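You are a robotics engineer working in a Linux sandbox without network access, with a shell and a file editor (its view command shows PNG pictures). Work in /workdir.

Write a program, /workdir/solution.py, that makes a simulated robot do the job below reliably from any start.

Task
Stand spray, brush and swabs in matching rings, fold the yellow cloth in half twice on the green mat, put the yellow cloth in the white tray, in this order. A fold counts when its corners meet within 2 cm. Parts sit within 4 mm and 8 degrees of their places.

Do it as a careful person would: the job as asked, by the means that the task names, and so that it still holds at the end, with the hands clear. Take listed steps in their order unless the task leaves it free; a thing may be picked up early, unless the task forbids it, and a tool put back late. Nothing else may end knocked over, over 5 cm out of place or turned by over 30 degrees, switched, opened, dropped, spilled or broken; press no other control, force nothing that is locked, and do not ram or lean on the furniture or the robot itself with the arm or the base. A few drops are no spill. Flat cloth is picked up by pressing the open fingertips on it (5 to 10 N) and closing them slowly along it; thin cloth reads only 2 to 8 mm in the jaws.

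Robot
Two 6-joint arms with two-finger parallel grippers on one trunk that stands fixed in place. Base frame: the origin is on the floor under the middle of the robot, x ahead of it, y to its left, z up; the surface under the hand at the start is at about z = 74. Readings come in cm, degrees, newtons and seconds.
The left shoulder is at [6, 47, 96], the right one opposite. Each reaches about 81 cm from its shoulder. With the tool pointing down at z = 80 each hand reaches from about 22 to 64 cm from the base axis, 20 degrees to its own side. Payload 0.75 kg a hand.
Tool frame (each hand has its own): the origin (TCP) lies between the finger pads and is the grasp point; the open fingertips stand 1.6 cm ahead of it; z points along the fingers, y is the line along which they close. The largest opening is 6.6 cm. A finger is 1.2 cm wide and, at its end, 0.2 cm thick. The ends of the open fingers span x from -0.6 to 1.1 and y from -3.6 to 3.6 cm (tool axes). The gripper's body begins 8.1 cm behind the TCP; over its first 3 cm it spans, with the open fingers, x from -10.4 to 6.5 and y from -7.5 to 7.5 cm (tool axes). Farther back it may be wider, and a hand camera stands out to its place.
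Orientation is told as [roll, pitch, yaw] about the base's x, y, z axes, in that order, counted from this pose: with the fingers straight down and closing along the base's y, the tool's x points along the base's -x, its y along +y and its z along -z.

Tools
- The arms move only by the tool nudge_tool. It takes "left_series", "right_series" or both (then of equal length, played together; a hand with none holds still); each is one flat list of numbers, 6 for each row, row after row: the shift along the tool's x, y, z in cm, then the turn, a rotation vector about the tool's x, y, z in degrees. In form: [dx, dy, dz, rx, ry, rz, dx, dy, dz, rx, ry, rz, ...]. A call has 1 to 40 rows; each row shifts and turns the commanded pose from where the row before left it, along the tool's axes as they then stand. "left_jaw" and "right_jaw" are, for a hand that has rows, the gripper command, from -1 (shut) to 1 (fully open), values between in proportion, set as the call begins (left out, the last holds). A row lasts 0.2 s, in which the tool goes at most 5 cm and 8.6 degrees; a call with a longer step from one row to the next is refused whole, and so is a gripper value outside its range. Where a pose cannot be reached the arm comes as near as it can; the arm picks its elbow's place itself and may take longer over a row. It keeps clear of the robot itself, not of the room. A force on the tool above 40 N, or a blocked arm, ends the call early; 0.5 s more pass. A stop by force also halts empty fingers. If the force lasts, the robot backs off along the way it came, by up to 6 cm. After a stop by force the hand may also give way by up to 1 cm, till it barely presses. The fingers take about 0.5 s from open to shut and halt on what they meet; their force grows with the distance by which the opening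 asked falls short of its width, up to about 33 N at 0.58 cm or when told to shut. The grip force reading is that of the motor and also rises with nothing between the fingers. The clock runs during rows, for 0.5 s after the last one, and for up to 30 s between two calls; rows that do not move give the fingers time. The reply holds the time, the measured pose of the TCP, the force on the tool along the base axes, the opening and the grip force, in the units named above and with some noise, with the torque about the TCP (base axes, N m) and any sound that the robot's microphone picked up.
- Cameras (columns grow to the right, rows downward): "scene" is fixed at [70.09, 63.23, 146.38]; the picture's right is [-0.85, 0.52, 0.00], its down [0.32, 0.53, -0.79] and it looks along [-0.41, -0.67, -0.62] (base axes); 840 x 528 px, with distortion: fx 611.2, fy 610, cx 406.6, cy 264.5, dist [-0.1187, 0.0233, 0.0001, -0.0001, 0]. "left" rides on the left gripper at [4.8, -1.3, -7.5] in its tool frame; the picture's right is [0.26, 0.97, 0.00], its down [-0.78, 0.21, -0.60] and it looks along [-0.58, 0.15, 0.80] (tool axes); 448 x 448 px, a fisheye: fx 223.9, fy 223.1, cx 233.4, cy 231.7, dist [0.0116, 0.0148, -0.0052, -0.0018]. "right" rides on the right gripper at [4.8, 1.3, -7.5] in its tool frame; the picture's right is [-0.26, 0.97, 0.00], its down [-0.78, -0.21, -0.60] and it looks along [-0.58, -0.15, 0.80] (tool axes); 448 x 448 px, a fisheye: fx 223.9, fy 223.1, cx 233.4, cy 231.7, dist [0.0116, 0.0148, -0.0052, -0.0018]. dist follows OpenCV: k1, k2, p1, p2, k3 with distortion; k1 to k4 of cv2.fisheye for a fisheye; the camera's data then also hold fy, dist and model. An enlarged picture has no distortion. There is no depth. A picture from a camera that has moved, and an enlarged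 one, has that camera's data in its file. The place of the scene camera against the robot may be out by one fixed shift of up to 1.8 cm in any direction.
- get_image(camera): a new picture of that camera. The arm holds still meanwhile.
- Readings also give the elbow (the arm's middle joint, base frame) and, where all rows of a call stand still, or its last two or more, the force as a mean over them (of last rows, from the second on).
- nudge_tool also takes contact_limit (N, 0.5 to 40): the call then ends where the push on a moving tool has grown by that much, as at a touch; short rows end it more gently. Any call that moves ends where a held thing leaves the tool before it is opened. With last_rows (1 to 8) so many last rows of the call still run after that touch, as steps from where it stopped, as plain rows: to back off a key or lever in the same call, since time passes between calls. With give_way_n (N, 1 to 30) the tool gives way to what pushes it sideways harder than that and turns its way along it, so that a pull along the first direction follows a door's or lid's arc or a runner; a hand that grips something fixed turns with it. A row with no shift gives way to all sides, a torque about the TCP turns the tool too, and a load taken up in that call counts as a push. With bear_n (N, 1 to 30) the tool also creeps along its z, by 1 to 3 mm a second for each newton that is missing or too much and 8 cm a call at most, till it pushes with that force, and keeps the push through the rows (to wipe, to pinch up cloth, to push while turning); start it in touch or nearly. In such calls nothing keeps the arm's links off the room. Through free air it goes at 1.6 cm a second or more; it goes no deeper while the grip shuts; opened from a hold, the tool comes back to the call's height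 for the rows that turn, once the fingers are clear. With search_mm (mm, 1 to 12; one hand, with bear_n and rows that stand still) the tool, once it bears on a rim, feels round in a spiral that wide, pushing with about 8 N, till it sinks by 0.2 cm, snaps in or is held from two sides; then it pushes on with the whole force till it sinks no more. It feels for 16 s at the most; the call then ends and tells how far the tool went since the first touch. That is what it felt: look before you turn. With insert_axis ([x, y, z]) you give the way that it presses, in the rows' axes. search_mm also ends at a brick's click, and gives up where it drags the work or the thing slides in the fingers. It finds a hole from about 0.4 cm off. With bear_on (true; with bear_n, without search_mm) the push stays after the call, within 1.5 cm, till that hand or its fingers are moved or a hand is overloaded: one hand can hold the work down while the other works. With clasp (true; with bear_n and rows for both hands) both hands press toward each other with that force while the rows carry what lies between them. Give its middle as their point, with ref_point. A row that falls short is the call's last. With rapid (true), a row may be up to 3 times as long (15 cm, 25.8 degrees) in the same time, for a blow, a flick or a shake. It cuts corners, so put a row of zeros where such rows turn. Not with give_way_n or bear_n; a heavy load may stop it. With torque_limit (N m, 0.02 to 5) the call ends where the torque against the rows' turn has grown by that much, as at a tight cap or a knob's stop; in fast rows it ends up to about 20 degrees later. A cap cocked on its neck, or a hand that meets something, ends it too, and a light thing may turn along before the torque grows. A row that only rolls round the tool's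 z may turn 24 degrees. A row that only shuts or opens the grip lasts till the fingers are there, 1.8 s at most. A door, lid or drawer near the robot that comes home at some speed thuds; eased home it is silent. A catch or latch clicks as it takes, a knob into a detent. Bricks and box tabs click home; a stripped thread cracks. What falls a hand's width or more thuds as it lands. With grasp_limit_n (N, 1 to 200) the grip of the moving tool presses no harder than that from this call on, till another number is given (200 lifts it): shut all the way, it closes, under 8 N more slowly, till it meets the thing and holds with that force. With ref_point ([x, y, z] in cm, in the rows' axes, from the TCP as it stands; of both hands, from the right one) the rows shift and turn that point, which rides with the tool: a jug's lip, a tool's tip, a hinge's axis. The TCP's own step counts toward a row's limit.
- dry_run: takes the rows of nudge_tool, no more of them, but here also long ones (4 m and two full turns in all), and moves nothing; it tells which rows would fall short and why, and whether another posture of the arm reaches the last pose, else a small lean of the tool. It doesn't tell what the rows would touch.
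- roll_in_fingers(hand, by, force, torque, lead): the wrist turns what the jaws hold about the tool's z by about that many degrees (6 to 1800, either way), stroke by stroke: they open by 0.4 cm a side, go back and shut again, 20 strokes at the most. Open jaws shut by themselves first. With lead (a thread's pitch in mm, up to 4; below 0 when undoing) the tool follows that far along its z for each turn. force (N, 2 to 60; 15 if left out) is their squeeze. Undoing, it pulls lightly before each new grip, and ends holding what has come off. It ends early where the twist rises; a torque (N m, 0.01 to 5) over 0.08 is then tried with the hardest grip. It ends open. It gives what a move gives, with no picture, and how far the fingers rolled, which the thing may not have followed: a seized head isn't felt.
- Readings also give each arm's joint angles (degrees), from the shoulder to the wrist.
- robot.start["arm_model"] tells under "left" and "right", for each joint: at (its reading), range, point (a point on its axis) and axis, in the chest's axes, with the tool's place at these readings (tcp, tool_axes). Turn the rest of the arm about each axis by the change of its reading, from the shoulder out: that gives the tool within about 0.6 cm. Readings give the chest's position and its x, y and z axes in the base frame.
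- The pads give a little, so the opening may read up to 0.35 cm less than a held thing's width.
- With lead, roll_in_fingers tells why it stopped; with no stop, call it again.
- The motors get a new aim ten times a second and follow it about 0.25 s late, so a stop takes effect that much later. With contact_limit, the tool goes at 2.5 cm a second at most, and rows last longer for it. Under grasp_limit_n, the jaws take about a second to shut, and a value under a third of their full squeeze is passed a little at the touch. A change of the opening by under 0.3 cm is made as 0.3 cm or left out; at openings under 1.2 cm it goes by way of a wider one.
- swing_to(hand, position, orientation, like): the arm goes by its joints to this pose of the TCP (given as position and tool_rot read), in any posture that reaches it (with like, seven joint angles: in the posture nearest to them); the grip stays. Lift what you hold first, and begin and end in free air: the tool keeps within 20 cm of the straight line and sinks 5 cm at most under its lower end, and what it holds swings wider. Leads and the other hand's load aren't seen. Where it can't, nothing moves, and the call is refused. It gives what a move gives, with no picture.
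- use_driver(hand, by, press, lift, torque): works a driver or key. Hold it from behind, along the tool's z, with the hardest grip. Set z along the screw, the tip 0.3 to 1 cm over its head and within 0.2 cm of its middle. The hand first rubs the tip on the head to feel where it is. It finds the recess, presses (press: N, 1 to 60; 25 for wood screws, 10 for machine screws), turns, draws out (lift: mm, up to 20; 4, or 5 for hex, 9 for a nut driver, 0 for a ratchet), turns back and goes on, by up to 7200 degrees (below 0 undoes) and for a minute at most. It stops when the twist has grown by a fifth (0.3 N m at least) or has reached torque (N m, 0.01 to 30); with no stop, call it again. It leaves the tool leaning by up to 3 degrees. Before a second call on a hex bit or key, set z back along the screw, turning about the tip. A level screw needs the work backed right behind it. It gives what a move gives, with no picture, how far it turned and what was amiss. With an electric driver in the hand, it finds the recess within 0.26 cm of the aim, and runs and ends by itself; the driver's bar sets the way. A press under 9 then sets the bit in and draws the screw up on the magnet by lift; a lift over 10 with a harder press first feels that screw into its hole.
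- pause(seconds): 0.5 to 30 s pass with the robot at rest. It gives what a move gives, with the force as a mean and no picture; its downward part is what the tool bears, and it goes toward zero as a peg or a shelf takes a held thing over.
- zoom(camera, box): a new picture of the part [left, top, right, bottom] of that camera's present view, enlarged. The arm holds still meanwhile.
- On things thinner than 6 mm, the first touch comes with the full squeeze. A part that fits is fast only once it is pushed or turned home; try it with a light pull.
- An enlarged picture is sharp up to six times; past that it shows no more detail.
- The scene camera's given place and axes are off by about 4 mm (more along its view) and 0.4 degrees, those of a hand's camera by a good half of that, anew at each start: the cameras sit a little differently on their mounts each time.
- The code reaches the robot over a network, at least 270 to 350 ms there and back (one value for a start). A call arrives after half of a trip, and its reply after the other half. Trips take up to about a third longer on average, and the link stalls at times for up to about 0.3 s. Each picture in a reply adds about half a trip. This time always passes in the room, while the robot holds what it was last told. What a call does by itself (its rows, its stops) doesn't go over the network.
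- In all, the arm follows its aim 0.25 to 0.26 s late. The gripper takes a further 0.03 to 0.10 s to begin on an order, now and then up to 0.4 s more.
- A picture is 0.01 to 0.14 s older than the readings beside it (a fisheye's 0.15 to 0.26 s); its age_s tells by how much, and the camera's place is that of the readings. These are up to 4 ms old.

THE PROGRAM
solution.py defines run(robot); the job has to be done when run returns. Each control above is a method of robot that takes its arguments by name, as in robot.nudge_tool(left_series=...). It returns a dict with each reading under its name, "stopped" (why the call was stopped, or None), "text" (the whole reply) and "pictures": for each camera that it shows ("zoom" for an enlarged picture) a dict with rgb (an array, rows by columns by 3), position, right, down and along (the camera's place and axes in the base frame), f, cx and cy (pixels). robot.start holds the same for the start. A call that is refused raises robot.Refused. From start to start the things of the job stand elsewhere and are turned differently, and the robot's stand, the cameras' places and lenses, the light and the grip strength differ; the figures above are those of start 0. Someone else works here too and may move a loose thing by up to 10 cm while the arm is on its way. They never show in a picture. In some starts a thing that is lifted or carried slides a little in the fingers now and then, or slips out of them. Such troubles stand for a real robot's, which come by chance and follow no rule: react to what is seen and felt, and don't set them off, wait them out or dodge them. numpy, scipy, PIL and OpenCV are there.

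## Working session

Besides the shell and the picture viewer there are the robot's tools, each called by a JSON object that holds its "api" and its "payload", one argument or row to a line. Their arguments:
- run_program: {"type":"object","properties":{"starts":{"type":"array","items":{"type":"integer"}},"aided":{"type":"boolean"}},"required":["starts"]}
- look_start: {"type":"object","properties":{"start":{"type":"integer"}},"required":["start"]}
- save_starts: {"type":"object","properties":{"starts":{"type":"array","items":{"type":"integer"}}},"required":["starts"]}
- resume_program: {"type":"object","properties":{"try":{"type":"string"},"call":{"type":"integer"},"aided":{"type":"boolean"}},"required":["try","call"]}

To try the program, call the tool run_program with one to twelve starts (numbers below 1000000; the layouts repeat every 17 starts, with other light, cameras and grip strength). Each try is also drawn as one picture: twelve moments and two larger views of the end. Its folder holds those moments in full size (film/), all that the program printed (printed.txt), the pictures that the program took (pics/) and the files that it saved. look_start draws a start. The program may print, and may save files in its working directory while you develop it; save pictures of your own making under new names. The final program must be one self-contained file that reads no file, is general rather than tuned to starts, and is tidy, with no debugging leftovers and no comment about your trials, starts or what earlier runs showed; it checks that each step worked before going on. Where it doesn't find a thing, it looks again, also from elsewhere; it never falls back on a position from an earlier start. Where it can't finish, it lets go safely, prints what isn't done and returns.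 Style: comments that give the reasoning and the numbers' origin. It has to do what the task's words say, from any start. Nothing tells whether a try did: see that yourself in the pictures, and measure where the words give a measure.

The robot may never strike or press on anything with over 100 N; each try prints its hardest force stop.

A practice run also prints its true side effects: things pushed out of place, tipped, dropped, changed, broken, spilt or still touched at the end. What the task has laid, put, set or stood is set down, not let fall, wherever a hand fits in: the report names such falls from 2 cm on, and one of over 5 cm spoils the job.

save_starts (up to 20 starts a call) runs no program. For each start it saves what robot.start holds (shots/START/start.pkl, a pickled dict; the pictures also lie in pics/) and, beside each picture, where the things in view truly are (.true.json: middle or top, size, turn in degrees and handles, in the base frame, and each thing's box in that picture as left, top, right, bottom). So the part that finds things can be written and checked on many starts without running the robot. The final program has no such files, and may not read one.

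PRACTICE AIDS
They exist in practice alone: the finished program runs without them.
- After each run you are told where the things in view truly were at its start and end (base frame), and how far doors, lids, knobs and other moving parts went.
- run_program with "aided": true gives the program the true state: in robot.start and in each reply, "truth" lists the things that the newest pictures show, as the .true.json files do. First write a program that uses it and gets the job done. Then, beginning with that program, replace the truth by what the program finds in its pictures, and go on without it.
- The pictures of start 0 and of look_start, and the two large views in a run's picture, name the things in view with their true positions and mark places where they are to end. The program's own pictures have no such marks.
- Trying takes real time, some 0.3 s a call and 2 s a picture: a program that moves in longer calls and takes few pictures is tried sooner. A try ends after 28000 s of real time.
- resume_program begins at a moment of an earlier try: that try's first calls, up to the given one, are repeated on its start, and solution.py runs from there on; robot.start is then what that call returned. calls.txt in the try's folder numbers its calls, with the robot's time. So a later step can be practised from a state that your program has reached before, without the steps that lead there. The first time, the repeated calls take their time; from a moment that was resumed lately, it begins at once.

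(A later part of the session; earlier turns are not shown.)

```bash
cd /workdir; cat src/g_cloth.py
```

```text
# ---------------------------------------------------------------- seeing the cloth

LAYER = 0.2   # the cloth's thickness


def cloth_border(view, z):
    """The cloth's outline in a view, laid on a level: points and outward normals."""
    pixels, normals, within, beyond = border(view, is_yellow, np.array([1.0, 0.0, -1.0]))
    points, normals = on_level(view, pixels, normals, z)
    # A dark grey neighbour is a finger or an arm in front of the cloth, not its edge.
    keep = view.shows(points + 0.3 * normals) & (is_green(beyond) | (beyond.max(1) > 0.45 * within.max(1)))
    return points[keep], normals[keep]


def cloth_outline(views, middle, z):
    """The outline of what is yellow in some view and green in none; None if that is no more than a scrap."""
    step, half = 0.2, 36
    grid = table_grid(middle, half, step) + UP * (z - TABLE)
    yellow, green = np.zeros((2, len(grid)), bool)
    for view in views:
        colours, shown = view.colours(grid), view.shows(grid)
        yellow |= is_yellow(colours) & shown
        green |= is_green(colours) & shown
    side = round(len(grid) ** 0.5)
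    area = cv2.morphologyEx((yellow & ~green).reshape(side, side).astype(np.uint8), cv2.MORPH_OPEN, np.ones((3, 3)))
    LOG.image(np.dstack([area * 255, yellow.reshape(side, side) * np.uint8(255), green.reshape(side, side) * np.uint8(100)]).transpose(1, 0, 2)[::-1, ::-1].copy(), 'map')  # dbg
    contour = max(cv2.findContours(area, cv2.RETR_EXTERNAL, cv2.CHAIN_APPROX_NONE)[0], key=cv2.contourArea, default=None)
    if contour is None or cv2.contourArea(contour) * step ** 2 < 80:
        return None
    return grid.reshape(side, side, 3)[contour[:, 0, 1], contour[:, 0, 0]]


class Sheet:
    """The cloth as it lies, open or folded: a four-sided figure.

    Its corners are counted from the near left one: near left, near right, far right, far left.
    """

    def __init__(self, outline):
        self.outline = outline
        yaw = (cv2.minAreaRect(outline[:, :2].astype(np.float32))[2] + 45) % 90 - 45
        self.away, self.left = heading(yaw), heading(yaw + 90)
        self.normals = [(a * self.away, b * self.left) for a, b in ((-1, 1), (-1, -1), (1, -1), (1, 1))]
        self.corners = np.array([outline[np.argmax(outline @ (a + b))] for a, b in self.normals])
        self.middle = self.corners.mean(0)
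        self.size = np.ptp(outline @ self.away), np.ptp(outline @ self.left)


def corner_in(view, guess, normals, reach):
    """Where two edges with about these normals meet near a guess; None if they don't show there."""
    points, outward = cloth_border(view, guess[2])
    corner = guess
    for band in (reach, reach, 0.7, 0.5, 0.5):
        shift = np.zeros(3)
        for normal, other in (normals, normals[::-1]):
            along, out = (corner - points) @ other, (points - corner) @ normal
            # The edges wave over a hand's length, so only their last 5 cm count.
            use = (outward @ normal > 0.8) & (np.abs(out) < band + 0.2 * along) & (along > 0.4) & (along < 5)
            if use.sum() < 5 or np.ptp(along[use]) < 1.2:
                return None
            shift += normal * np.polyfit(along[use], out[use], 1)[1]
        corner = corner + shift
    return corner


# ---------------------------------------------------------------- handling the cloth

def smooth_step(x):
    x = np.clip(x, 0, 1)
    return x * x * (3 - 2 * x)


def mirrored(vector, normal):
    return vector - 2 * (vector @ normal) * normal


def level(vector):
    return at_height(vector, 0)


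class Touch:
    """A hand's stance on the cloth: one fingertip on `spot`, the other toward `out` from it.

    A positive roll lowers the outer fingertip.
    """

    def __init__(self, hand, spot, out, roll=0.0, yaw=None, lean=0):
        self.hand, self.spot, self.out, self.roll = hand, spot, out, roll
        radial = bearing(spot - hand.shoulder)
        wish = radial if yaw is None else yaw
        self.yaw = min((bearing(out) + 90, bearing(out) - 90), key=lambda yaw: abs(wrap(yaw - wish)))
        outward = 1 if abs(wrap(self.yaw - radial)) < 90 else -1
        # Both tips must touch, so the tool may lean only in the plane of its pads: as little as reach allows.
        for self.lean in outward * np.arange(lean, 47, 2):
            self.axes = self.rolled(roll)
            self.tip = np.array([np.clip(0.06 * self.lean, -0.6, 0.6), 0, TIP])   # leaning, a tip stands on its corner
            self.reachable = all(hand.reaches(self.over(height, 4)) for height in (-1, 5))
            if self.reachable:
                break

    def rolled(self, roll):
        return turn(np.cross(UP, self.out) * roll) @ tool_axes(self.yaw, self.lean)

    def pose(self, point, axes):
        return point - axes @ self.tip, axes

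    def over(self, height, opening=0.0):
        return self.pose(self.spot + self.out * opening / 2 + UP * height, self.axes)

    @property
    def point(self):
        """The middle between the fingertips."""
        return self.hand.pose[0] + self.hand.pose[1] @ self.tip

    def bearing_down(self, force):
        """The options of a call that presses straight down, however the tool leans."""
        return {"bear_n": force, "insert_axis": (-UP @ self.hand.pose[1]).round(3).tolist()}


class Folder:
    def __init__(self, bench):
        self.bench, self.rig = bench, bench.rig

    def see(self, layers):
        """The cloth from both hands, shut and well above it, and from the scene camera."""
        bench, rig = self.bench, self.rig
        bench.travel({hand: (bench.mat.middle + [-11, 15 * hand.side, 20], tool_axes(0)) for hand in rig.hands},
                     jaws={hand: 0 for hand in rig.hands}, step=4.0)
        views = [bench.locate(hand) for hand in rig.hands] + [rig.look()]
        outline = cloth_outline(views, bench.mat.middle, MAT_TOP + layers * LAYER)
        if outline is None:
            raise Trouble("the yellow cloth was not found")
        sheet = Sheet(outline)
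        P('sheet', sheet.corners[:, :2].round(1).tolist(), np.round(sheet.size, 1), TRUE('yellow cloth'))  # dbg
        return sheet

    def hover(self, touches, height, opening=0.0):
        """Bring hands over their spots, and let their cameras tell where they truly are."""
        self.bench.travel({touch.hand: touch.over(height, opening) for touch in touches},
                          jaws={touch.hand: opening for touch in touches})
        return [self.bench.locate(touch.hand) for touch in touches]

    def press(self, touch, force, opening=0.0):
        """Set the fingertips down. Where they stop tells the hand's height better than its camera did."""
        hand = touch.hand
        self.rig.move({hand: [touch.over(1.5, opening), touch.over(-0.2, opening)]}, step=0.6, pressing=True)
        P('  near', hand.name, touch.point - touch.spot - touch.out * opening / 2)  # dbg
        self.rig.stay([hand], 7, **touch.bearing_down(force))
        P('  touch', hand.name, touch.point - touch.spot - touch.out * opening / 2, LOG.calls[-1][hand.name]['F'])  # dbg
        hand.correct(UP * (touch.spot[2] - 0.1 - touch.point[2]), np.eye(3))   # the cloth gives by 1 mm
        touch.spot = at_height(touch.point - touch.out * opening / 2, touch.spot[2])

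    def work_jaws(self, touch, openings, force):
        """Open or shut by small steps while the hand follows, so that the inner finger stays put."""
        for opening in openings:
            self.rig.push({touch.hand: level(touch.spot + touch.out * opening / 2 - touch.point)}, 2,
                          jaws={touch.hand: opening}, grasp_limit_n=SQUEEZE, **touch.bearing_down(force))
            P('  jaws', touch.hand.name, touch.hand.opening, touch.point - touch.spot - touch.out * touch.hand.opening / 2, LOG.calls[-1][touch.hand.name]['F'])  # dbg

    def lift(self, touch, height):
        """Pressing has crept the command down by an unknown length, so it is taken back until the tips rise."""
        hand = touch.hand
        for _ in range(5):
            hand.goal = hand.read
            self.rig.move({hand: [raised(hand.pose, max(height, 1.0))]}, step=1.0)
            if touch.point[2] > touch.spot[2] + height / 3:
                break

    def drag(self, touch, shift, force=3):
        self.press(touch, force)
        goal = touch.spot + shift
        for _ in range(4):
            left = level(goal - touch.point)
            if length(left) < 0.2:
                break
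            self.rig.push({touch.hand: left}, int(length(left) / 0.8) + 1, **touch.bearing_down(force))
            P('  dragged', touch.hand.name, touch.point - goal, LOG.calls[-1][touch.hand.name]['F'])  # dbg
        self.lift(touch, 3)
```

```bash
cd /workdir; cat src/x_turn.py
```

```text
def CLOTH(rig, tag, hands=(), pts=None, m=4):
    for h in hands:
        v = rig.look(h); z = rig.enlarge(h, v, [h.pose[0] + h.pose[1][:, 2] * 1.3] if pts is None else [pts[h]], m); LOG.image(z.rgb, tag.strip() + '_' + h.name); LOG.keep(tag.strip() + '_' + h.name, v, z)
    if not hands: rig.look()
    c = np.array(TRUE('yellow cloth')); t = LOG.truth['yellow cloth']
    P(tag, 'c', t['centre'], 'top', t['top_z'], 'c0', c[0], '3-0', (c[3] - c[0]).round(1), '2-1', (c[2] - c[1]).round(1), '0-1', (c[0] - c[1]).round(1), 'max %.1f' % max(length(a - b) for a in c for b in c))
    return c

def SCENE(rig, tag, point, m=18):
    v = rig.look(); LOG.image(rig.enlarge(None, v, [point], m).rgb, tag); CLOTH(rig, '  ' + tag)


def reachable(t, point, axes):
    radial = bearing(point - t.hand.shoulder)
    for lean in range(0, 50):
        pose = t.pose(point, turn(heading(radial - 90) * lean) @ axes)
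        if length(t.hand.elbow_and_wrist(t.hand.as_read(pose))[1] - t.hand.shoulder) < 58.6: break
    return pose


def rel(t, c):
    d = c - t.point; return np.array([d @ t.out, d @ np.cross(UP, t.out), d[2]]).round(1)

def nip(F, hand, middle, along, w, ks):
    rig = F.rig; force = 8
    for attempt in range(4):
        t = Touch(hand, at_height(middle - along * w / 2, MAT_TOP + LAYER), along, yaw=90)
        F.hover([t], 4, w); F.press(t, force, w); p0 = t.point; gs = []
        c = np.array(TRUE('yellow cloth')); before = (c[ks[0]] + c[ks[1]]) / 2
        for _ in range(3):
            st = rig.stay([hand], 14, jaws={hand: 0}, grasp_limit_n=7.9, **t.bearing_down(force)); gs.append(hand.opening)
            if not st: break
        rig.stay([hand], 3, jaws={hand: 0}, grasp_limit_n=200); g = hand.opening
        F.lift(t, 2.0); s = rig.look(); c = np.array(TRUE('yellow cloth')); off = ((c[ks[0]] + c[ks[1]]) / 2 - t.point) @ along
        v = rig.look(hand); LOG.keep('nip_' + hand.name, v, s, point=t.point)
        P('NIP', hand.name, attempt, gs[-2:], g, hand.opening, 'aim err %.2f' % ((p0 - before) @ along), 'ASYM %.2f' % off, 'span %.1f' % length(c[ks[0]] - c[ks[1]]))
        if hand.opening > 0.12 and (abs(off) < 0.45 or attempt > 1): return t
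        t.spot = at_height(t.point, MAT_TOP + LAYER); F.press(t, 4)
        rig.stay([hand], 4, jaws={hand: w + 0.5}, **t.bearing_down(4)); F.lift(t, 3); rig.look()
        c = np.array(TRUE('yellow cloth')); P('  reopened span %.1f' % length(c[ks[0]] - c[ks[1]]), LOG.truth['yellow cloth']['top_z'])
        m = (c[ks[0]] + c[ks[1]]) / 2; middle = middle + along * ((m - middle) @ along + np.clip(off, -0.2, 0.2))
    raise Trouble('no nip')

def rim_in(view, guess, out, z):
    pts, ns = cloth_border(view, z); side = np.cross(UP, out)
    use = (ns @ out > 0.7) & (np.abs((pts - guess) @ side) < 1.5) & (np.abs((pts - guess) @ out) < 2.0)
    return guess + out * np.median((pts[use] - guess) @ out) if use.sum() > 3 else guess

def stance_at(t, opening, roll, thick):
    """Tip middle and axes with the inner tip over the spot and the lower tip down."""
    r = np.radians(roll); inner = max(thick, opening * np.sin(r))
    return at_height(t.spot + t.out * opening / 2 * np.cos(r), MAT_TOP + inner - opening / 2 * np.sin(r)), t.rolled(roll)

def follow(rig, t, o0, o1, r0, r1, thick, force, lead=0.0):
    hand = t.hand; (p0, a0), (p1, a1) = stance_at(t, o0, r0, thick), stance_at(t, o1, r1, thick)
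    shift = level(p1 - t.point) + UP * (p1[2] - p0[2]) - t.out * lead - (a1 - a0) @ t.tip
    goal = hand.aim[0] + shift, a1 @ a0.T @ hand.aim[1]
    rig.play([hand], [[blend(hand.aim, goal, x)] for x in (0.5, 1)], jaws={hand: o1}, grasp_limit_n=200, **t.bearing_down(force))

def pinch(F, hand, rim, out, d, layers, roll, force=7, least=0.12, lift=2.5, lead=0.0, aside=None, **stance):
    rig = F.rig; thick = layers * LAYER * 0.8
    rolls = (lambda o: np.degrees(np.arcsin(min(thick / max(o, 0.1), 0.5))) + 1) if roll == 's' else (lambda o: roll)
    w = (d + 1.0) / np.cos(np.radians(rolls(d + 1)))
    for attempt in range(3):
        t = Touch(hand, at_height(rim - out * d, MAT_TOP + thick), out, rolls(w), **stance)
        r = rim_in(F.hover([t], 4.5, w)[0], rim, out, MAT_TOP + 0.15) if aside is None else (F.hover([t], 4.5, w), aside())[1]
        P('  rim', r - rim); rim = r; t.spot = at_height(rim - out * d, t.spot[2])
        p, axes = stance_at(t, w, t.roll, thick)
        rig.move({hand: [t.pose(p + UP * 2.5, axes), t.pose(p - UP * 0.2, axes)]}, step=0.6, pressing=True)
        rig.stay([hand], 7, **t.bearing_down(force)); hand.correct(UP * (p[2] - 0.05 - t.point[2]), np.eye(3))
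        aim = (t.point - p) @ out; t.spot = t.spot + level(t.point - p); o0 = w; ds = []
        for k, o in enumerate(list(np.arange(w - 0.7, 1.15, -0.7)) + [0]):
            follow(rig, t, o0, o, rolls(o0), rolls(o), thick, force, lead if k == 0 else lead / 3); o0 = o
            ds.append(round(float((t.point - stance_at(t, hand.opening, rolls(o), thick)[0]) @ out), 1))
        rig.stay([hand], 3, jaws={hand: 0}, grasp_limit_n=200); g = hand.opening; t.roll = rolls(0); t.axes = t.rolled(t.roll)
        if hand.opening > least:
            t.grip = t.spot; F.lift(t, lift); v = rig.look(hand); z = rig.enlarge(hand, v, [t.point], 6)
            c = np.array(TRUE('yellow cloth'))
            P('PINCHED', hand.name, attempt, t.lean, g, hand.opening, 'aim %.1f' % aim, ds, *(('c1', rel(t, c[1]), 'c2', rel(t, c[2])) if layers == 2 else ()))
            LOG.image(z.rgb, 'pinch'); LOG.keep('pinch', v, z, point=t.point); return t
        P('EMPTY', hand.name); rig.stay([hand], 2, jaws={hand: 2}); F.lift(t, 3)
    raise Trouble('no pinch')

def STACK(rig, tag, away, look=True):
    if look: rig.look()
    c = np.array(TRUE('yellow cloth'))[[3, 0, 1, 2]]; d = c - c[0]
    P(tag, 'x', (d @ away).round(1)[1:], 'y', (d @ np.cross(UP, away)).round(1)[1:], 'z', d[1:, 2].round(1), 'max %.1f' % max(length(a - b) for a in c for b in c), 'top', LOG.truth['yellow cloth']['top_z'])

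def set_free(F, t, layers, opening, force=3):
    """The pinch in reverse: the rear finger pins the cloth while the front one moves off."""
    rig, hand = F.rig, t.hand; rig.stay([hand], 5, **t.bearing_down(force)); side = hand.pose[1][:, 1] * np.sign(hand.pose[1][:, 1] @ -t.out)
    pin = t.point; z0 = pin[2]; o0 = 0.3
    for o in np.linspace(1.5, opening, 3):
        rig.push({hand: level(pin + side * (o - 0.3) / 2 - t.point) + UP * side[2] * (o - o0) / 2}, 2, jaws={hand: o}, **t.bearing_down(force)); o0 = o
    P('  freed', hand.name, 'z %.2f' % (z0 - MAT_TOP), level(t.point - side * (opening - 0.3) / 2 - pin)); t.spot = t.point; return pin

def lay(F, ts, ends, yaw, u, hang, extra, power, tag, clear=1.0):
    rig = F.rig; high = ends[0][2] + hang + clear; axes = [turn(UP * yaw) @ t.axes for t in ts]; starts = [t.point for t in ts]
    rig.move({t.hand: [reachable(t, at_height(p, z), t.axes) for z in np.linspace(p[2], high, 5)] for t, p in zip(ts, starts)}, step=1.2, hold=1)
    m0, m1 = np.mean(starts, 0), np.mean(ends, 0) - u * (hang + extra)
    def carried(e, p, x): return at_height(m0 + (m1 - m0) * x + turn(UP * yaw * x) @ ((p - m0) * (1 - x) + x * turn(-UP * yaw) @ (e - np.mean(ends, 0))), high)
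    rig.move({t.hand: [reachable(t, carried(e, p, x), turn(UP * yaw * x) @ t.axes) for x in np.linspace(0.05, 1, 20)] for t, e, p in zip(ts, ends, starts)}, step=1.5, hold=1)
    SCENE(rig, 'turned' + tag, np.mean([t.point for t in ts], 0) - UP * 6, 20); P('  gaps', *[t.hand.opening for t in ts], 'miss', *[t.point - carried(e, p, 1) for t, e, p in zip(ts, ends, starts)])
    s = np.linspace(0, 1, 13)
    def path(t, e, a, ss): return [reachable(t, e - u * (hang + extra) * (1 - x) + UP * (hang + clear) * (1 - x ** power), a) for x in ss]
    rig.move({t.hand: path(t, e, a, s[1:]) for t, e, a in zip(ts, ends, axes)}, step=1.2, hold=1)
    SCENE(rig, 'down' + tag, np.mean([t.point for t in ts], 0) - u * 5, 20); P('  miss', *[t.point - e for t, e in zip(ts, ends)])
    rig.stay([t.hand for t in ts], 2, jaws={t.hand: 2.4 for t in ts})
    rig.move({t.hand: [reachable(t, t.point + UP * 5, t.hand.pose[1])] for t in ts}, step=1.0)

def flip2(F, bench, sheet, V):
    rig, R, L, mat = F.rig, bench.right, bench.left, bench.mat; o = sheet.outline
    c = np.array(TRUE('yellow cloth')); c[:, 2] = MAT_TOP; a, b = (c[1] + c[2]) / 2, (c[0] + c[3]) / 2
    away = unit(b - a); right = np.cross(away, UP)
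    wide = ((o[np.abs((o - a) @ away - 2.5) < 1] - a) @ right).max()
    def rim(e):
        m = a + right * e; return m - away * ((o[np.abs((o - m) @ right) < 1] - m) @ -away).max()
    bench.travel({h: (at_height([31, a[1] - 8 + 14 * h.side], TABLE + 18), tool_axes(90 * h.side)) for h in rig.hands}, step=4.0)
    tR = pinch(F, R, rim(wide - V['e2']), -away, V['d'], 2, V['roll'], yaw=-90, lean=10, lift=1.0)
    rig.move({R: [tR.pose(at_height(tR.grip + away * V['pre'][0], MAT_TOP + V['pre'][1]), tR.axes)]}, step=1.0, hold=1)
    def aside():
        k = np.array(TRUE('yellow cloth')); P('  corner', k[1] - c[1], k[2] - c[2]); LOG.keep('hoverL', rig.look(L), rig.look(R), rig.look())
        return rim(V['e']) + right * ((k[1] + k[2]) / 2 - a) @ np.outer(right, right) if False else rim(V['e']) + right * (((k[1] + k[2]) / 2 - a) @ right)
    tL = pinch(F, L, rim(V['e']), -away, V['d'], 2, V['roll'], yaw=90, lean=10, lift=1.0, aside=aside)
    k = np.array(TRUE('yellow cloth')); ts = [tL, tR]; insets = [level(t.grip - a) for t in ts]
    lateral = (tL.point - (k[1] + k[2]) / 2) @ right; slide = lateral - insets[0] @ right; insets[0] = insets[0] + right * slide
    P('  insets', *insets, 'wide %.1f slide %.1f' % (wide, slide))
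    SCENE(rig, 'both', (ts[0].point + ts[1].point) / 2 + UP * 4, 16)
    ps = [t.point for t in ts]
    def targets(b): return [at_height(b + mirrored(i, away) + away * V['over'], MAT_TOP + 1.1) for i in insets]
    ends = targets(b)
    def pose(k, x):
        t = ts[k]; f = x if x < 0.5 else 0.5 + np.sin(np.pi * (x - 0.5)) / 2
        return reachable(t, ps[k] + f * (ends[k] - ps[k]) + UP * V['H'] * np.sin(np.pi * x), t.rolled(t.roll))
    rig.move({t.hand: [pose(k, x) for x in np.linspace(0.05, 0.8, 16)] for k, t in enumerate(ts)}, step=1.2, hold=1); LOG.keep('near', bench.locate(L), bench.locate(R), rig.look())
    c2 = np.array(TRUE('yellow cloth')); ends = targets((c2[0] + c2[3]) / 2)
    rig.move({t.hand: [pose(k, x) for x in np.linspace(0.85, 0.999, 4)] for k, t in enumerate(ts)}, step=0.8, hold=1)
    SCENE(rig, 'down2', (ts[0].point + ts[1].point) / 2 - away * 5, 14)
    P('  moved', level(c2[0] - c[0]), 'miss', *[t.point - e for t, e in zip(ts, ends)], L.opening, R.opening)
    for t in ts: set_free(F, t, 4, 4.5)
    STACK(rig, 'FREED', away)
    for t in ts: F.lift(t, 1.0)
    rig.move({t.hand: [reachable(t, at_height(t.point + away * V['fwd'], MAT_TOP + 6), t.hand.pose[1])] for t in ts}, step=0.8)
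    rig.move({h: [(h.pose[0] + UP * 7 - right * 6 * h.side - away * 6, h.pose[1])] for h in rig.hands}, step=2)
    return away

TRIALS = dict(B=(12, 3.2, 3, 0.5), C=(7, 3.2, 5, 0.3), D=('s', 3.2, 5, 0.3), E=(35, 1.8, 4, 0.3), F=(20, 2.2, 4, 0.3), G=(4, 4.4, 6, 0.3), H=(42, 1.2, 4, 0.0), I=(12, 2.0, 4, 0.5), J=(25, 3.2, 4, 0.6))

def trial(F, bench, name, away):
    rig, R = F.rig, bench.right; roll, d, force, lead = TRIALS[name]; out = -away; side = np.cross(UP, away)
    centre = np.array(LOG.truth['yellow cloth']['centre']); rim = at_height(centre + out * 8.2, MAT_TOP)
    before = np.array(TRUE('yellow cloth'))[[3, 0, 1, 2]] @ away
    t = pinch(F, R, rim, out, d, 4, roll, force, lead=lead, yaw=-90, lift=1.0)
    mid = np.array(TRUE('yellow cloth'))[[3, 0, 1, 2]] @ away - before
    rig.move({R: [reachable(t, at_height(t.grip + out * x, MAT_TOP + z), t.axes) for x, z in ((0, 3), (1.5, 6), (4, 5), (4.5, 1.0))]}, step=1.0, hold=1)
    rig.stay([R], 2, jaws={R: 2.6}); rig.move({R: [(R.pose[0] + out * 1.0 + UP * 2, R.pose[1]), (R.pose[0] + out * 1.0 + UP * 6, R.pose[1])]}, step=1.0)
    v = rig.look(R); LOG.image(rig.enlarge(R, v, [centre + out * 4], 12).rgb, 'trial')
    after = np.array(TRUE('yellow cloth'))[[3, 0, 1, 2]] @ away - before
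    P('TRIAL', name, 'pinch', mid.round(1), 'end', (after - after[0]).round(1)[1:], 'moved %.1f' % after[0]); STACK(rig, '  st', away, False)

def transfer(F, bench, sheet, V):
    rig, R = F.rig, bench.right
    for views in bench.overviews(bench.beyond_tray()):
        if bench.see_tray(views): break
    tray = bench.tray; o = sheet.outline; out, side = -sheet.away, sheet.left
    middle = out * ((o @ out).max() + (o @ out).min()) / 2 + side * ((o @ side).max() + (o @ side).min()) / 2 + UP * MAT_TOP
    rim = middle + out * ((o[np.abs((o - middle) @ side) < 1] - middle) @ out).max()
    bench.travel({R: (at_height([40, -8], TABLE + 17), tool_axes(-80))}, step=4.0)
    t = pinch(F, R, rim, out, V['dT'], 4, V['rT'], yaw=-90); p = t.point
    u = heading(tray.yaw - 90); yaw = wrap(bearing(u) - bearing(out)); end = at_height(tray.well + u * 5.6, TRAY_FLOOR + 1.0)
    Lt = V['L']; c0 = level(t.grip - out * Lt); c1 = level(end - u * (Lt + 2))
    s = np.linalg.solve(np.c_[out[:2], u[:2]], (c1 - c0)[:2]); knee = c0 + out * s[0]; r = min(s)
    def at(x):
        a, b = knee - out * r, knee + u * r
        c = (1 - x) ** 2 * a + 2 * x * (1 - x) * knee + x * x * b; d = unit((1 - x) * (knee - a) + x * (b - knee))
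        return c + d * Lt, wrap(bearing(d) - bearing(out))
    H = V['HT']; path = [reachable(t, at_height(t.grip, MAT_TOP + 3), t.axes)]
    for x in np.linspace(0.05, 1, 20):
        q, y = at(x); path.append(reachable(t, at_height(q, MAT_TOP + 3 + (H - 3) * smooth_step(x / 0.6)), turn(UP * y) @ t.axes))
    axes = turn(UP * yaw) @ t.axes
    rig.move({R: path[:13]}, step=1.0, hold=1); SCENE(rig, 'curve', t.point - UP * 3, 17)
    rig.move({R: path[13:] + [reachable(t, at_height(end - u * 5, MAT_TOP + H), axes)]}, step=1.0, hold=1); SCENE(rig, 'overT', t.point - UP * 3 - u * 4, 17)
    LOG.keep('overT', bench.locate(R), rig.look())
    rig.move({R: [reachable(t, end - u * 5 * (1 - x) + UP * (MAT_TOP + H - end[2]) * (1 - x ** 1.4), axes) for x in np.linspace(0.2, 1, 5)]}, step=1.0, hold=1)
    CLOTH(rig, '  laid')
    rig.stay([R], 2, jaws={R: 2.4})
    rig.move({R: [raised(R.pose, 6)]}, step=1.0)
    bench.travel({R: (at_height(tray.well - heading(0) * 5, TABLE + 18), tool_axes(0))}, jaws={R: 6.6})
    CLOTH(rig, 'TRAY', [R], {R: tray.well}, 12); P('well', tray.well, TRUE('white tray'))

def run(robot):
    robot = LOG.wrap(robot)
    try:
        V = dict(e=3.0, e2=2.4, H=9, d=(4.2, 3.6)[VAR // 6 % 2], roll=(10.5, 14, 's')[VAR % 3], pre=((0, 1.5), (1.5, 3))[VAR // 3 % 2], fwd=(0, 3)[VAR % 2], over=0.0); P('V', V)
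        bench = Bench(robot); bench.survey(); rig = bench.rig; mat = bench.mat
        F = Folder(bench); sheet = F.see(1); hands = rig.hands; L, R = hands
        away, left = heading(mat.yaw), heading(mat.yaw + 90); cs = np.array(TRUE('yellow cloth'))
        mids = [(cs[0] + cs[3]) / 2 - sheet.left * 1.6 - sheet.away * 0.1, (cs[1] + cs[2]) / 2 + sheet.left * 1.6 + sheet.away * 0.1]
        ts = [nip(F, h, m, sheet.away, 4.45, ks) for h, m, ks in zip(hands, mids, ((0, 3), (1, 2)))]
        half = length(mids[0] - mids[1]) / 2; yaw = wrap(mat.yaw - bearing(ts[0].point - ts[1].point))
        centre = mat.middle + left * (-0.5 - mat.middle[1]) - away * 2.4
        ends = [centre + away * half * h.side + UP * 0.6 for h in hands]
        lay(F, ts, ends, yaw, -left, 16.1 - 2.4, 5, 1.4, '1', 2.0)
        sheet = F.see(2); CLOTH(rig, 'FOLD1', [L], {L: sheet.middle}, 17)
        away = flip2(F, bench, sheet, V)
        bench.travel({L: (mat.middle + [4, 20 - mat.middle[1], 16], tool_axes(0)), R: (at_height([40, -12], TABLE + 17), tool_axes(-80))}, step=4.0, jaws={L: 6.6})
        v = rig.look(L); c = np.array(TRUE('yellow cloth')); z = rig.enlarge(L, v, [c.mean(0) - [5, 5, 0]], 10); LOG.image(z.rgb, 'FOLD2_left'); LOG.keep('FOLD2', v, z, rig.look()); STACK(rig, 'FOLD2', away, False)
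        bench.travel({L: bench.parked(L)}, step=4.0)
        for k in range(3): trial(F, bench, list(TRIALS)[(VAR + 3 * k + VAR // 9) % 9], away)
    except Exception as e:
        import traceback; P('TROUBLE', traceback.format_exc()[-700:])
    finally:
        LOG.save()
```

```bash
cd /workdir; cat src/c_mat.py; cat src/e_bench.py; cat src/z_items.py
```

```text
# ---------------------------------------------------------------- the mat as a landmark

def border(view, matches, weights):
    """The border of one colour's area to a fraction of a pixel: pixels, outward normals, colours within and beyond.

    The weights on red, green and blue make a measure that is high on that colour and low on its neighbours.
    """
    area = matches(cv2.GaussianBlur(view.rgb, (0, 0), 1.0)).astype(np.uint8)
    area = cv2.morphologyEx(area, cv2.MORPH_OPEN, np.ones((3, 3), np.uint8))
    contours = [c[:, 0] for c in cv2.findContours(area, cv2.RETR_LIST, cv2.CHAIN_APPROX_NONE)[0] if len(c) > 30]
    pixels = np.concatenate(contours + [np.zeros((1, 2))])[::2]
    soft = cv2.GaussianBlur(area.astype(np.float32), (0, 0), 2)
    normals = -unit(view.sample(np.dstack([cv2.Sobel(soft, -1, 1, 0), cv2.Sobel(soft, -1, 0, 1)]), pixels))
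    steps = np.linspace(-2.5, 3.5, 13)
    profile = view.sample(view.smooth, pixels[:, None] + steps[:, None] * normals[:, None])
    # The edge lies where the measure has fallen half way: the area under its normalised profile.
    chroma = profile @ weights
    high, low = chroma[:, :2].mean(1), chroma[:, -2:].mean(1)
    share = np.clip((chroma - low[:, None]) / np.maximum(high - low, 1)[:, None], 0, 1)
    offset = steps[0] + (share[:, 1:] + share[:, :-1]).sum(1) * (steps[1] - steps[0]) / 2
    keep = (high - low > 0.55 * high) & ((pixels > 5) & (pixels < view.size - 6)).all(1)
    return ((pixels + offset[:, None] * normals)[keep], normals[keep],
            profile[keep, :2].mean(1), profile[keep, -2:].mean(1))


def mat_border(view):
    """Where the green meets the grey table. A darker neighbour is a finger or an arm in front of the mat."""
    pixels, normals, within, beyond = border(view, is_green, np.array([-1.0, 1.0, 0.0]))
    keep = (beyond.max(1) > 0.7 * within.max(1)) & (hsv(beyond)[1] < 0.25)
    return pixels[keep], normals[keep]


def on_level(view, pixels, normals, z):
    """Border pixels and their normals, laid on a level."""
    points = view.on_level(pixels, z)
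    return points, unit(np.cross(UP, view.on_level(pixels + normals[:, ::-1] * [-1, 1], z) - points))


class Mat:
    def __init__(self, middle, yaw):
        self.middle, self.yaw = at_height(middle, MAT_TOP), yaw

    def outline(self):
        steps = np.arange(-MAT_SIZE / 2, MAT_SIZE / 2, 0.1)[:, None]
        normals = [heading(self.yaw + 90 * k) for k in range(4)]
        points = [self.middle + n * MAT_SIZE / 2 + steps * np.cross(UP, n) for n in normals]
        return np.concatenate(points), np.repeat(normals, len(steps), 0)

    def holds(self, points, margin=0.0):
        local = (points - self.middle) @ turn(UP * self.yaw)
        return np.abs(local[..., :2]).max(-1) < MAT_SIZE / 2 + margin


def find_mat(view):
    """The square of the mat's size on which most of the green border lies, or None."""
    points, normals = on_level(view, *mat_border(view), MAT_TOP)
    near = length(points[:, :2]) < 110   # no farther than the arms could work
    points, normals = points[near], normals[near]
    best, most = None, 60
    for yaw in np.arange(-45, 45, 0.5):
        middle, support = np.zeros(3), []
        for axis in (heading(yaw), heading(yaw + 90)):
            facing = normals @ axis
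            votes = (points @ axis - np.sign(facing) * MAT_SIZE / 2)[np.abs(facing) > 0.95]
            if len(votes) < 15:
                break
            # Opposite edges may disagree by 1 cm, as the camera's given height is off by up to 2 cm.
            apart = np.abs(votes[:, None] - votes)
            agree = votes[apart[np.argmax((apart < 1.5).sum(1))] < 1.5]
            middle += axis * agree.mean()
            support.append(np.exp(-(apart / 0.3) ** 2).sum() ** 0.5)
        if len(support) == 2 and sum(support) > most:
            best, most = Mat(middle, yaw), sum(support)
    return best


def register(view, mat, about, spread):
    """The shift and turn (about a point) that lay the mat's border in a view on its known outline.

    spread: how far the camera may be off, in cm and degrees. Also returns the number of points that fit.
    """
    pixels, normals = mat_border(view)
    rays, outward = view.rays(pixels), view.rays(pixels + normals)
    rays, outward = rays[rays[:, 2] < -0.15], outward[rays[:, 2] < -0.15]
    if len(rays) < 30:
        return np.zeros(3), np.eye(3), 0
    points, lines = mat.outline()
    tree, prior, error = cKDTree(points), np.diag(np.repeat(spread, 3) ** -2.0), np.zeros(6)
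    # Each round trusts only points within so many pixels of their line: wide first, then narrow.
    for scale in (25, 15, 10, 6, 4, 2.5, 1.5, 1, 1, 1):
        rotation = turn(error[3:])
        arm = rotation @ (view.eye - about)
        eye, ray, beside = about + arm + error[:3], rays @ rotation.T, outward @ rotation.T
        slant = np.maximum(-ray[:, 2], 0.03)
        apart, nearest = tree.query(eye + ray * ((eye[2] - MAT_TOP) / slant)[:, None])
        sight, normal = points[nearest] - eye, lines[nearest]
        # The miss is the ray's angle to the plane through the eye and the outline's tangent.
        plane = unit(np.cross(np.cross(UP, normal), sight))
        plane *= np.sign((plane * normal).sum(1))[:, None]
        distance = length(sight)[:, None]
        miss = (plane * ray).sum(1) * view.f[0]
        slopes = view.f[0] * np.c_[plane / distance, np.radians(np.cross(ray, plane) + np.cross(arm, plane) / distance)]
        same_side = (unit(beside - ray) * plane).sum(1) > 0.7
        close = apart < 3 * scale * distance[:, 0] / view.f[0] / slant + 0.1
        weights = same_side * close / (1 + (miss / scale) ** 2) ** 2
        weighted = slopes.T * weights / (2 * scale) ** 2
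        error -= np.linalg.solve(weighted @ slopes + prior, weighted @ miss + prior @ error)
    return error[:3], turn(error[3:]), int((weights > 0.25).sum())


# ---------------------------------------------------------------- what is known of the bench

TRAVEL = TABLE + 16.5   # at this height of the TCP the whole hand clears the standing spray
GOOD_FIT = 0.55         # a right fit has 0.7 and more of its outline on edges, a wrong one under 0.5


class Bench:
    """Where the mat, the tray and the loose items were last seen, and the ways to look for them."""

    def __init__(self, robot):
        self.rig = Rig(robot)
        self.left, self.right = self.rig.hands
        self.mat = self.tray = None
        self.places = {}     # (foot, axis) of each item that isn't in its ring
        self.filled = []     # the items that are

    def locate(self, hand, spread=(0.4, 1.5)):
        """Correct a hand's pose by what its camera sees of the mat; returns the corrected view."""
        view = self.rig.look(hand)
        about = hand.pose[0]
        shift, rotation, count = register(view, self.mat, about, spread)
        P('locate', hand.name, shift, turn_vector(rotation), count)  # dbg
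        if count < 60:
            return view
        hand.correct(shift, rotation)
        return view.moved(shift, rotation, about)

    def survey(self):
        """Find the mat, and calibrate all three cameras on it."""
        scene = self.rig.look()
        self.mat = find_mat(scene)
        if self.mat is None:
            # The arms may hide it: with the hands apart, any of the cameras will do.
            self.rig.move({hand: [(np.array([32, 22 * hand.side, TABLE + 30]), tool_axes(0))] for hand in self.rig.hands})
            scene = self.rig.look()
            self.mat = find_mat(scene) or find_mat(self.rig.look(self.left)) or find_mat(self.rig.look(self.right))
        if self.mat is None:
            raise Trouble("the green mat was not found")
        self.rig.move({hand: [(self.mat.middle + [-10, 13 * hand.side, 18], tool_axes(0))] for hand in self.rig.hands},
                      step=4.5, hold=1)
        for hand in self.rig.hands:
            self.locate(hand, (2.0, 5.0))
        # The arms know the base frame better than the scene camera does, so the mat is placed by them.
        common = at_height((self.left.shift + self.right.shift) / 2, 0)
        self.mat = Mat(self.mat.middle - common, self.mat.yaw)
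        for hand in self.rig.hands:
            hand.correct(-common, np.eye(3))
        self.rig.scene_error = register(scene, self.mat, scene.eye, (2.0, 0.5))[:2]
        P('mat', self.mat.middle, self.mat.yaw, self.left.shift, self.right.shift)  # dbg

    def parked(self, hand):
        """A pose beside the mat's near corner, out of the other hand's way."""
        return self.mat.middle + [-15, 28 * hand.side, 22], tool_axes(0)

    def travel(self, poses, **options):
        """Take hands to poses by way of the travelling height."""
        def lifted(pose):
            return at_height(pose[0], max(pose[0][2], TRAVEL)), pose[1]

        return self.rig.move({hand: [lifted(hand.pose), lifted(pose), pose] for hand, pose in poses.items()},
                             hold=1, **options)

    def overview(self, spot):
        """Views of a spot from the right hand, above and in front of it, and from the scene camera."""
        hand = self.right
        yaw = bearing(spot - hand.shoulder)
        self.travel({hand: (at_height(spot, TABLE + 19) - heading(yaw) * 9, tool_axes(yaw, 25))},
                    jaws={hand: FULL_OPENING}, step=4.0)
        return [self.locate(hand), self.rig.look()]

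    def overviews(self, spot):
        """One overview after another: first of a spot, then of the places round it."""
        for offset in ((0, 0), (4, 13), (4, -13), (-14, 8), (-14, -14), (0, 0)):
            yield self.overview(spot + np.r_[offset, 0])

    def work_area(self):
        """The table as far as the right hand reaches."""
        grid = table_grid(self.right.shoulder, 80, 0.4)
        return grid[(length(grid - at_height(self.right.shoulder, TABLE)) < 80) & (grid[:, 0] > 20)]

    def see_tray(self, views):
        """Follow the tray in the first view, or else look for it anew in all. Tells whether it was seen."""
        for anew in (False, True):
            guess = find_tray(views, self.work_area(), self.filled) if anew else self.tray
            if guess is not None:
                tray, fit = guess.fitted(views[:1])
                P('tray', anew, tray.foot, round(tray.yaw, 1), round(fit, 2), TRUE('white tray'))  # dbg
                if fit > GOOD_FIT:
                    self.tray = tray
                    return True
        return False

    def beyond_tray(self):
        """The spot from which the rings and the things behind them show in one picture."""
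        self.tray = self.tray or find_tray([self.rig.look()], self.work_area(), self.filled)
        if self.tray is None:
            return self.mat.middle + [8, -MAT_SIZE * 0.8, 0]   # the right arm's own part of the table
        return self.tray.foot + heading(self.tray.yaw) * 8

    def see_items(self, views):
        """Note which items stand in their rings and where the others are; those not seen are forgotten."""
        grid = self.work_area()
        grid = grid[~self.tray.holds(grid, 0.5) & (length(grid - self.tray.foot) < 40)]
        self.places = {}
        for item in ITEMS:
            if item in self.filled:
                continue
            foot, mark = find_standing(views, item, grid)
            if mark > 0.3:
                foot, _, fit = fit_item(views[:1], item, foot, UP, (1, 1, 0.3), 0.1, 0.8)
                P('found', item.name, foot, round(mark, 2), round(fit, 2), TRUE(NAMES[item.name]))  # dbg
                if fit > GOOD_FIT:
                    self.places[item] = foot, UP

    def obstacles(self, but=None):
        return np.concatenate([self.tray.surface()] + [item.surface(*place) for item, place in self.places.items()
                                                       if item is not but])


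def run(robot):
    robot = LOG.wrap(robot); LOG.drawing = False
    try:
        bench = Bench(robot)
        bench.survey()
        bench.rig.move({bench.left: [bench.parked(bench.left)]}, step=4.5)
        for item in ITEMS:
            Stander(bench, item).run()
    except Exception as e:
        import traceback; P('TROUBLE', traceback.format_exc()[-900:])
    finally:
        LOG.save()
```

```bash
cd /workdir; cat src/f_items.py
```

```text
# ---------------------------------------------------------------- standing an item in its ring

PAD = np.array([0.0, 0.0, 0.6])   # the middle of the pads' flat ends, in the tool frame
SQUEEZE = 25                      # newtons: firm, and under the full 33 that could dent a thin tube


class Stander:
    """Takes one item with the right hand and stands it in its ring."""

    def __init__(self, bench, item):
        self.bench, self.rig, self.hand, self.item = bench, bench.rig, bench.right, item
        self.held = None   # foot and axis in the tool frame

    def run(self):
        for _ in range(5):
            self.find()
            if self.pick() and self.carry() and self.insert() and self.is_home():
                self.bench.filled.append(self.item)
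                return
        raise Trouble(f"the {self.item.name} could not be stood in its ring")

    def find(self):
        for views in self.bench.overviews(self.bench.beyond_tray()):
            if self.bench.see_tray(views):
                self.bench.see_items(views)
                if self.item in self.bench.places:
                    return
        raise Trouble(f"the {self.item.name} or the tray was not found")

    def grip_pose(self, foot, axes):
        return foot + UP * self.item.grip - axes @ PAD, axes

    def plan_grip(self, foot):
        """The axes and opening that leave most room round the upright item.

        The tool leans 25 degrees or more in the plane of its pads: that gives reach, keeps the pads along
        the item, lifts the housing over its top and shows its foot to the camera.
        """
        hand, others, radial = self.hand, self.bench.obstacles(self.item), bearing(foot - self.hand.shoulder)
        best = -np.inf, None, None
        for yaw in radial + np.arange(-70, 71, 7):
            for lean in range(25, 55, 3):
                pose = self.grip_pose(foot, tool_axes(yaw, lean))
                if not (hand.reaches(pose) and hand.reaches(raised(pose, 8))):
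                    continue
                for play in (1.1, 0.8, 0.5):
                    opening = 2 * (self.item.radius + play)
                    room = min(clearance(p, opening, others) for p in (pose, backed(pose, 2), backed(pose, 5)))
                    mark = min(room, 1.2) + 0.6 * play - 0.004 * abs(yaw - radial) - 0.015 * lean
                    if mark > best[0]:
                        best = mark, pose[1], opening
                        P_ = np.round([room, yaw, lean, play], 1)  # dbg
        if best[1] is None:
            raise Trouble(f"the {self.item.name} is out of reach")
        P('plan', self.item.name, P_)  # dbg
        return best[1:]

    def pick(self):
        """Close in on the item with a fresh look before each step, since it may have been moved."""
        hand, rig, item = self.hand, self.rig, self.item
        foot = self.bench.places[item][0]
        axes, opening = self.plan_grip(foot)
        self.bench.travel({hand: backed(self.grip_pose(foot, axes), 9)}, jaws={hand: opening})
        for back, reach in ((3.0, 1.2), (0.0, 0.6), (0.0, 0.6)):
            foot, _, fit = fit_item([rig.look(hand)], item, foot, UP, (0.8, 0.8, 0.4), 0.5, reach)
            P('see', item.name, foot, round(fit, 2), TRUE(NAMES[item.name]))  # dbg
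            if fit < GOOD_FIT:
                return self.withdraw(opening)
            pose = backed(self.grip_pose(foot, axes), back)
            if length(pose[0] - hand.pose[0]) > 1:
                rig.move({hand: [pose]}, step=1.5, hold=1)
            elif length(pose[0] - hand.pose[0]) > 0.4:
                # A short step gets lost in the joints' friction; coming down anew lands within 1 mm.
                rig.move({hand: [backed(pose, 2), pose]}, step=1.0, hold=1)
        self.held = self.in_hand(foot, UP)
        rig.stay([hand], 4, jaws={hand: 0}, grasp_limit_n=SQUEEZE)
        SHOW('gripped', hand)  # dbg
        return self.holding() or self.withdraw(opening)

    def holding(self):
        """The pads give, so the opening reads up to 0.35 cm under the item's width."""
        return -0.5 < self.hand.opening - 2 * self.item.radius < 0.3

    def withdraw(self, opening):
        """Open and back out along the fingers, the way they came. Returns False, for a step that failed."""
        self.rig.stay([self.hand], 4, jaws={self.hand: opening})
        pose = self.hand.pose
        self.rig.move({self.hand: [raised(backed(pose, 2), 1), raised(backed(pose, 8), 2)]}, step=1.2)
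        return False

    def in_hand(self, foot, axis):
        point, axes = self.hand.pose
        return (foot - point) @ axes, axis @ axes

    def in_world(self, pose=None):
        point, axes = pose or self.hand.pose
        return point + axes @ self.held[0], axes @ self.held[1]

    def see_held(self):
        """Measure how the item sits in the fingers now; it may have slid or turned in them."""
        item, (foot, axis) = self.item, self.in_world()
        view = self.rig.look(self.hand)
        grip, hinge = foot + axis * item.grip, self.hand.pose[1][:, 1]
        fits = []
        # It can only slide along itself and turn in the plane of the pads.
        for slid, turned in [(0, 0)] + [(s, t) for s in (0, 1, -1, 2) for t in (0, -10, 10, -20, 20)][1:]:
            axis = turn(hinge * turned) @ self.in_world()[1]
            fits.append(fit_item([view], item, grip - axis * (item.grip + slid), axis, (0.4, 0.4, 0.4), 5.0, 0.8))
            if fits[-1][2] > 0.85:
                break
        foot, axis, _ = max(fits, key=lambda fitted: fitted[2])
        close = self.rig.enlarge(self.hand, view, [foot, foot + axis * item.grip], item.radius + 0.4)
        foot, axis, fit = fit_item([close], item, foot, axis, (0.4, 0.4, 0.4), 5.0, 0.4)
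        new = self.in_hand(foot, axis); P('held', item.name, len(fits), round(fit, 2), 'change', new[0] - self.held[0], np.degrees(new[1] - self.held[1]), TRUE(NAMES[item.name]))  # dbg
        if fit > GOOD_FIT:
            self.held = self.in_hand(foot, axis)

    def upright_pose(self, foot, yaw):
        """The pose, at about that yaw, in which the held item stands upright with its foot at a place."""
        axes = tool_axes(yaw, np.degrees(np.arctan2(-self.held[1][0], -self.held[1][2])))
        axes = turn_between(axes @ self.held[1], UP) @ axes
        return foot - axes @ self.held[0], axes

    def plan_release(self, foot):
        """The yaw that leaves most room to stand the held item at a place, open the fingers and leave."""
        hand, item = self.hand, self.item
        others, radial = self.bench.obstacles(item), bearing(foot - hand.shoulder)
        others = others[length((others - foot)[:, :2]) > item.rim + 0.1]

        def mark(yaw):
            pose = self.upright_pose(foot, yaw)
            if not (hand.reaches(pose) and hand.reaches(raised(pose, 9))):
                return -np.inf
            room = min(clearance(p, 2 * item.radius + 1.4, others) for p in (pose, raised(pose, 3), backed(pose, 3)))
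            return min(room, 1.5) - 0.01 * abs(yaw - radial)

        return max(radial + np.arange(-70, 71, 5), key=mark)

    def carry(self):
        """Bring the item over its ring, no higher than the things on the way ask for."""
        hand, item, ring = self.hand, self.item, self.bench.tray.ring(self.item)
        self.yaw, others = self.plan_release(ring), self.bench.obstacles(item)
        near = cKDTree(others)
        for height in (6.5, 9.0, 10.5, 13.5):   # over the rings, the swabs, the brush and the spray
            start = raised(hand.pose, TABLE + height - self.in_world()[0][2])
            end = self.upright_pose(at_height(ring, TABLE + height), self.yaw)
            way = [blend(start, end, share) for share in np.linspace(0, 1, 15)]
            if all(clearance(pose, hand.opening, others) > 1.5
                   and near.query(item.surface(*self.in_world(pose)))[0].min() > 1.5 for pose in way):
                break
        P('carry', height, round(self.yaw))  # dbg
        self.rig.move({hand: [start, end]}, step=1.8, hold=1)
        return self.holding()

    def see_ring(self, ring):
        """The ring's foot, from a guess that may be 2 cm off; None if it isn't there."""
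        def fitted(view, guess, spread, reach):
            view.block(self.item.surface(*self.in_world()), margin=0.01 * view.f[0])
            x, fit = fit_edges([view], lambda x, view: self.item.ring_outline(guess + x, view.eye), spread, reach)
            P('  ring', guess + x, round(fit, 2))  # dbg
            return guess + x, fit

        view = self.rig.look(self.hand)
        offsets = [np.zeros(3)] + [heading(angle) * r for r in (1, 2) for angle in np.arange(0, 360, 60 / r)]
        for offset in offsets:
            foot, fit = fitted(view, ring + offset, (0.6, 0.6, 0.3), 0.7)
            if fit > 0.65:
                close = self.rig.enlarge(self.hand, view, [foot, foot + UP * RING_HEIGHT], self.item.rim + 0.6)
                foot, fit = fitted(close, foot, (0.3, 0.3, 0.1), 0.4)
                if fit > 0.65:
                    return foot
        return None

    def lower(self, foot, heights, step, **options):
        """Take the upright item's foot through some heights over a place; returns how far it stays above."""
        self.rig.move({self.hand: [self.upright_pose(foot + UP * h, self.yaw) for h in heights]},
                      step=step, hold=1, **options)
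        return self.in_world()[0][2] - foot[2] - heights[-1]

    def insert(self):
        """Lower the item into its ring and let go.

        The ring leaves 0.75 mm of play, and the bevel of the item's foot finds it from 2 mm off. The hand's
        camera sees both, so its own error drops out. A foot that lands on the rim stays behind its aim; it
        is lifted, measured again and tried beside.
        """
        bench, item = self.bench, self.item
        ring = bench.tray.ring(item)
        for offset in [np.zeros(3)] * 2 + [heading(angle) * 0.17 for angle in (0, 180, 90, 270, 45, 225)]:
            if not self.holding():
                return False
            self.see_held()
            ring = self.see_ring(ring)
            if ring is None:
                # The tray has been moved: look from higher up, and go there.
                self.lower(self.in_world()[0], [TABLE + 13.5 - self.in_world()[0][2]], 1.8)
                if bench.see_tray([self.rig.look(self.hand), self.rig.look()]):
                    self.carry()
                ring = bench.tray.ring(item)
                continue
            self.lower(ring + offset, [max(self.in_world()[0][2] - ring[2], RING_HEIGHT + 2), RING_HEIGHT + 1.2], 0.8)
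            seen = self.see_ring(ring)
            if seen is None:
                continue
            ring = seen
            behind = self.lower(ring + offset, [RING_HEIGHT + 0.7, RING_HEIGHT - 0.7], 0.25, pressing=True)
            P('ENTER', item.name, offset[:2], self.in_world()[0] - ring, LOG.calls[-1]['right']['F'])  # dbg
            if behind < 0.45 and self.lower(ring, [1.2], 0.4, pressing=True) < 0.6:
                # If it sits high in the fingers, these stop over the rim and it slides down the last millimetres.
                tips = self.hand.pose[0] + finger_corners(self.hand.opening, 1) @ self.hand.pose[1].T
                lowest = max(RING_HEIGHT + 0.15 + self.in_world()[0][2] - tips[:, 2].min(), -0.2)
                behind = self.lower(ring, [lowest], 0.4, pressing=True)
                P('HOME', self.in_world()[0] - ring, LOG.calls[-1]['right']['F'])  # dbg
                if behind + lowest < 1.2:
                    self.ring = ring
                    self.rig.ease([self.hand])
                    self.withdraw(2 * item.radius + 1.4)
                    return True
            self.lower(ring, [RING_HEIGHT + 2.4], 0.6)
        raise Trouble(f"the {item.name} would not go into its ring")

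    def is_home(self):
        """Whether the top of the item's body shows over its ring, seen from 30 degrees above the table."""
        hand, item = self.hand, self.item
        yaw = bearing(self.ring - hand.shoulder)
        self.bench.travel({hand: (at_height(self.ring, TABLE + 12) - heading(yaw) * 14, tool_axes(yaw, 30))},
                          jaws={hand: FULL_OPENING})
        top = self.ring + UP * (item.body - 0.5) + np.outer([-0.4, 0, 0.4], heading(yaw + 90))
        home = coloured([self.rig.look(hand)], item.colour, top)
        P('RESULT', self.item.name, home, TRUE(NAMES[self.item.name]), TRUE('white tray'))  # dbg
        return home.any()
```

```bash
cd /workdir; for r in 029 030; do echo == $r; grep -h 'text:' runs/${r}_*/out.txt | sed 's/^#[0-9]* t=[0-9]*//' | sed 's/[0-9][0-9.]* cm/N cm/g; s/[0-9][0-9.]* deg/N deg/g; s/row [0-9]*/row N/g; s/rows [0-9]*/rows N/g' | cut -c1-220 | sort | uniq -c | sort -rn | head -20; done; ls runs | tail -30
```

```text
== 029
     29     text: None ['right hand out of reach, approached as far as the arm can: row N (row N: joint 2 at its end (1 is at the shoulder); short by N cm and N degrees)']
      5     text: stopped in row N (left hand): the held thing left the tool; the commanded pose is now the measured one ['stopped in row N (left hand): the held thing left the tool; the commanded pose is now the measured one']
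      2     text: None ['right hand out of reach, approached as far as the arm can: row N (row N: the arm is stretched; short by N cm and N degrees)']
== 030
     71     text: None ['right hand out of reach, approached as far as the arm can: row N (row N: joint 2 at its end (1 is at the shoulder); short by N cm and N degrees)']
     38     text: None ['right hand out of reach, approached as far as the arm can: row N (row N: joint 6 at its end (1 is at the shoulder); short by N cm and N degrees)']
      7     text: None ['right hand out of reach, approached as far as the arm can: row N (row N: joint 2, 6 at its end (1 is at the shoulder); short by N cm and N degrees)']
      6     text: None ['left hand out of reach, approached as far as the arm can: row N (row N: the arm would meet the other arm; short by N cm and N degrees)']
      6     text: None ['left hand out of reach, approached as far as the arm can: row N (row N: joint 6 at its end (1 is at the shoulder); short by N cm and N degrees)']
      5     text: stopped in row N (left hand): the held thing left the tool; the commanded pose is now the measured one ['stopped in row N (left hand): the held thing left the tool; the commanded pose is now the measured one']
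      5     text: None ['left hand out of reach, approached as far as the arm can: row N (row N: joint 2 at its end (1 is at the shoulder); short by N cm and N degrees)']
      4     text: None ['right hand out of reach, approached as far as the arm can: row N (row N: the arm is stretched; short by N cm and N degrees)']
      1     text: stopped in row N (right hand): the held thing left the tool; the commanded pose is now the measured one ['stopped in row N (right hand): the held thing left the tool; the commanded pose is now the measured one'
      1     text: stopped in row N (left hand): the arm was blocked (hand on the other arm); the commanded pose is now the measured one ['stops so far: 1', 'stopped in row N (left hand): the arm was blocked (hand on the other ar
      1     text: None ['stops so far: 1']
028_start178
028_start192
028_start25
028_start39
028_start65
028_start71
029_start0
029_start109
029_start128
029_start146
029_start164
029_start182
029_start19
029_start202
029_start37
029_start55
029_start73
029_start91
030_start1
030_start104
030_start122
030_start140
030_start158
030_start176
030_start194
030_start25
030_start47
030_start65
030_start84
030_start85
```

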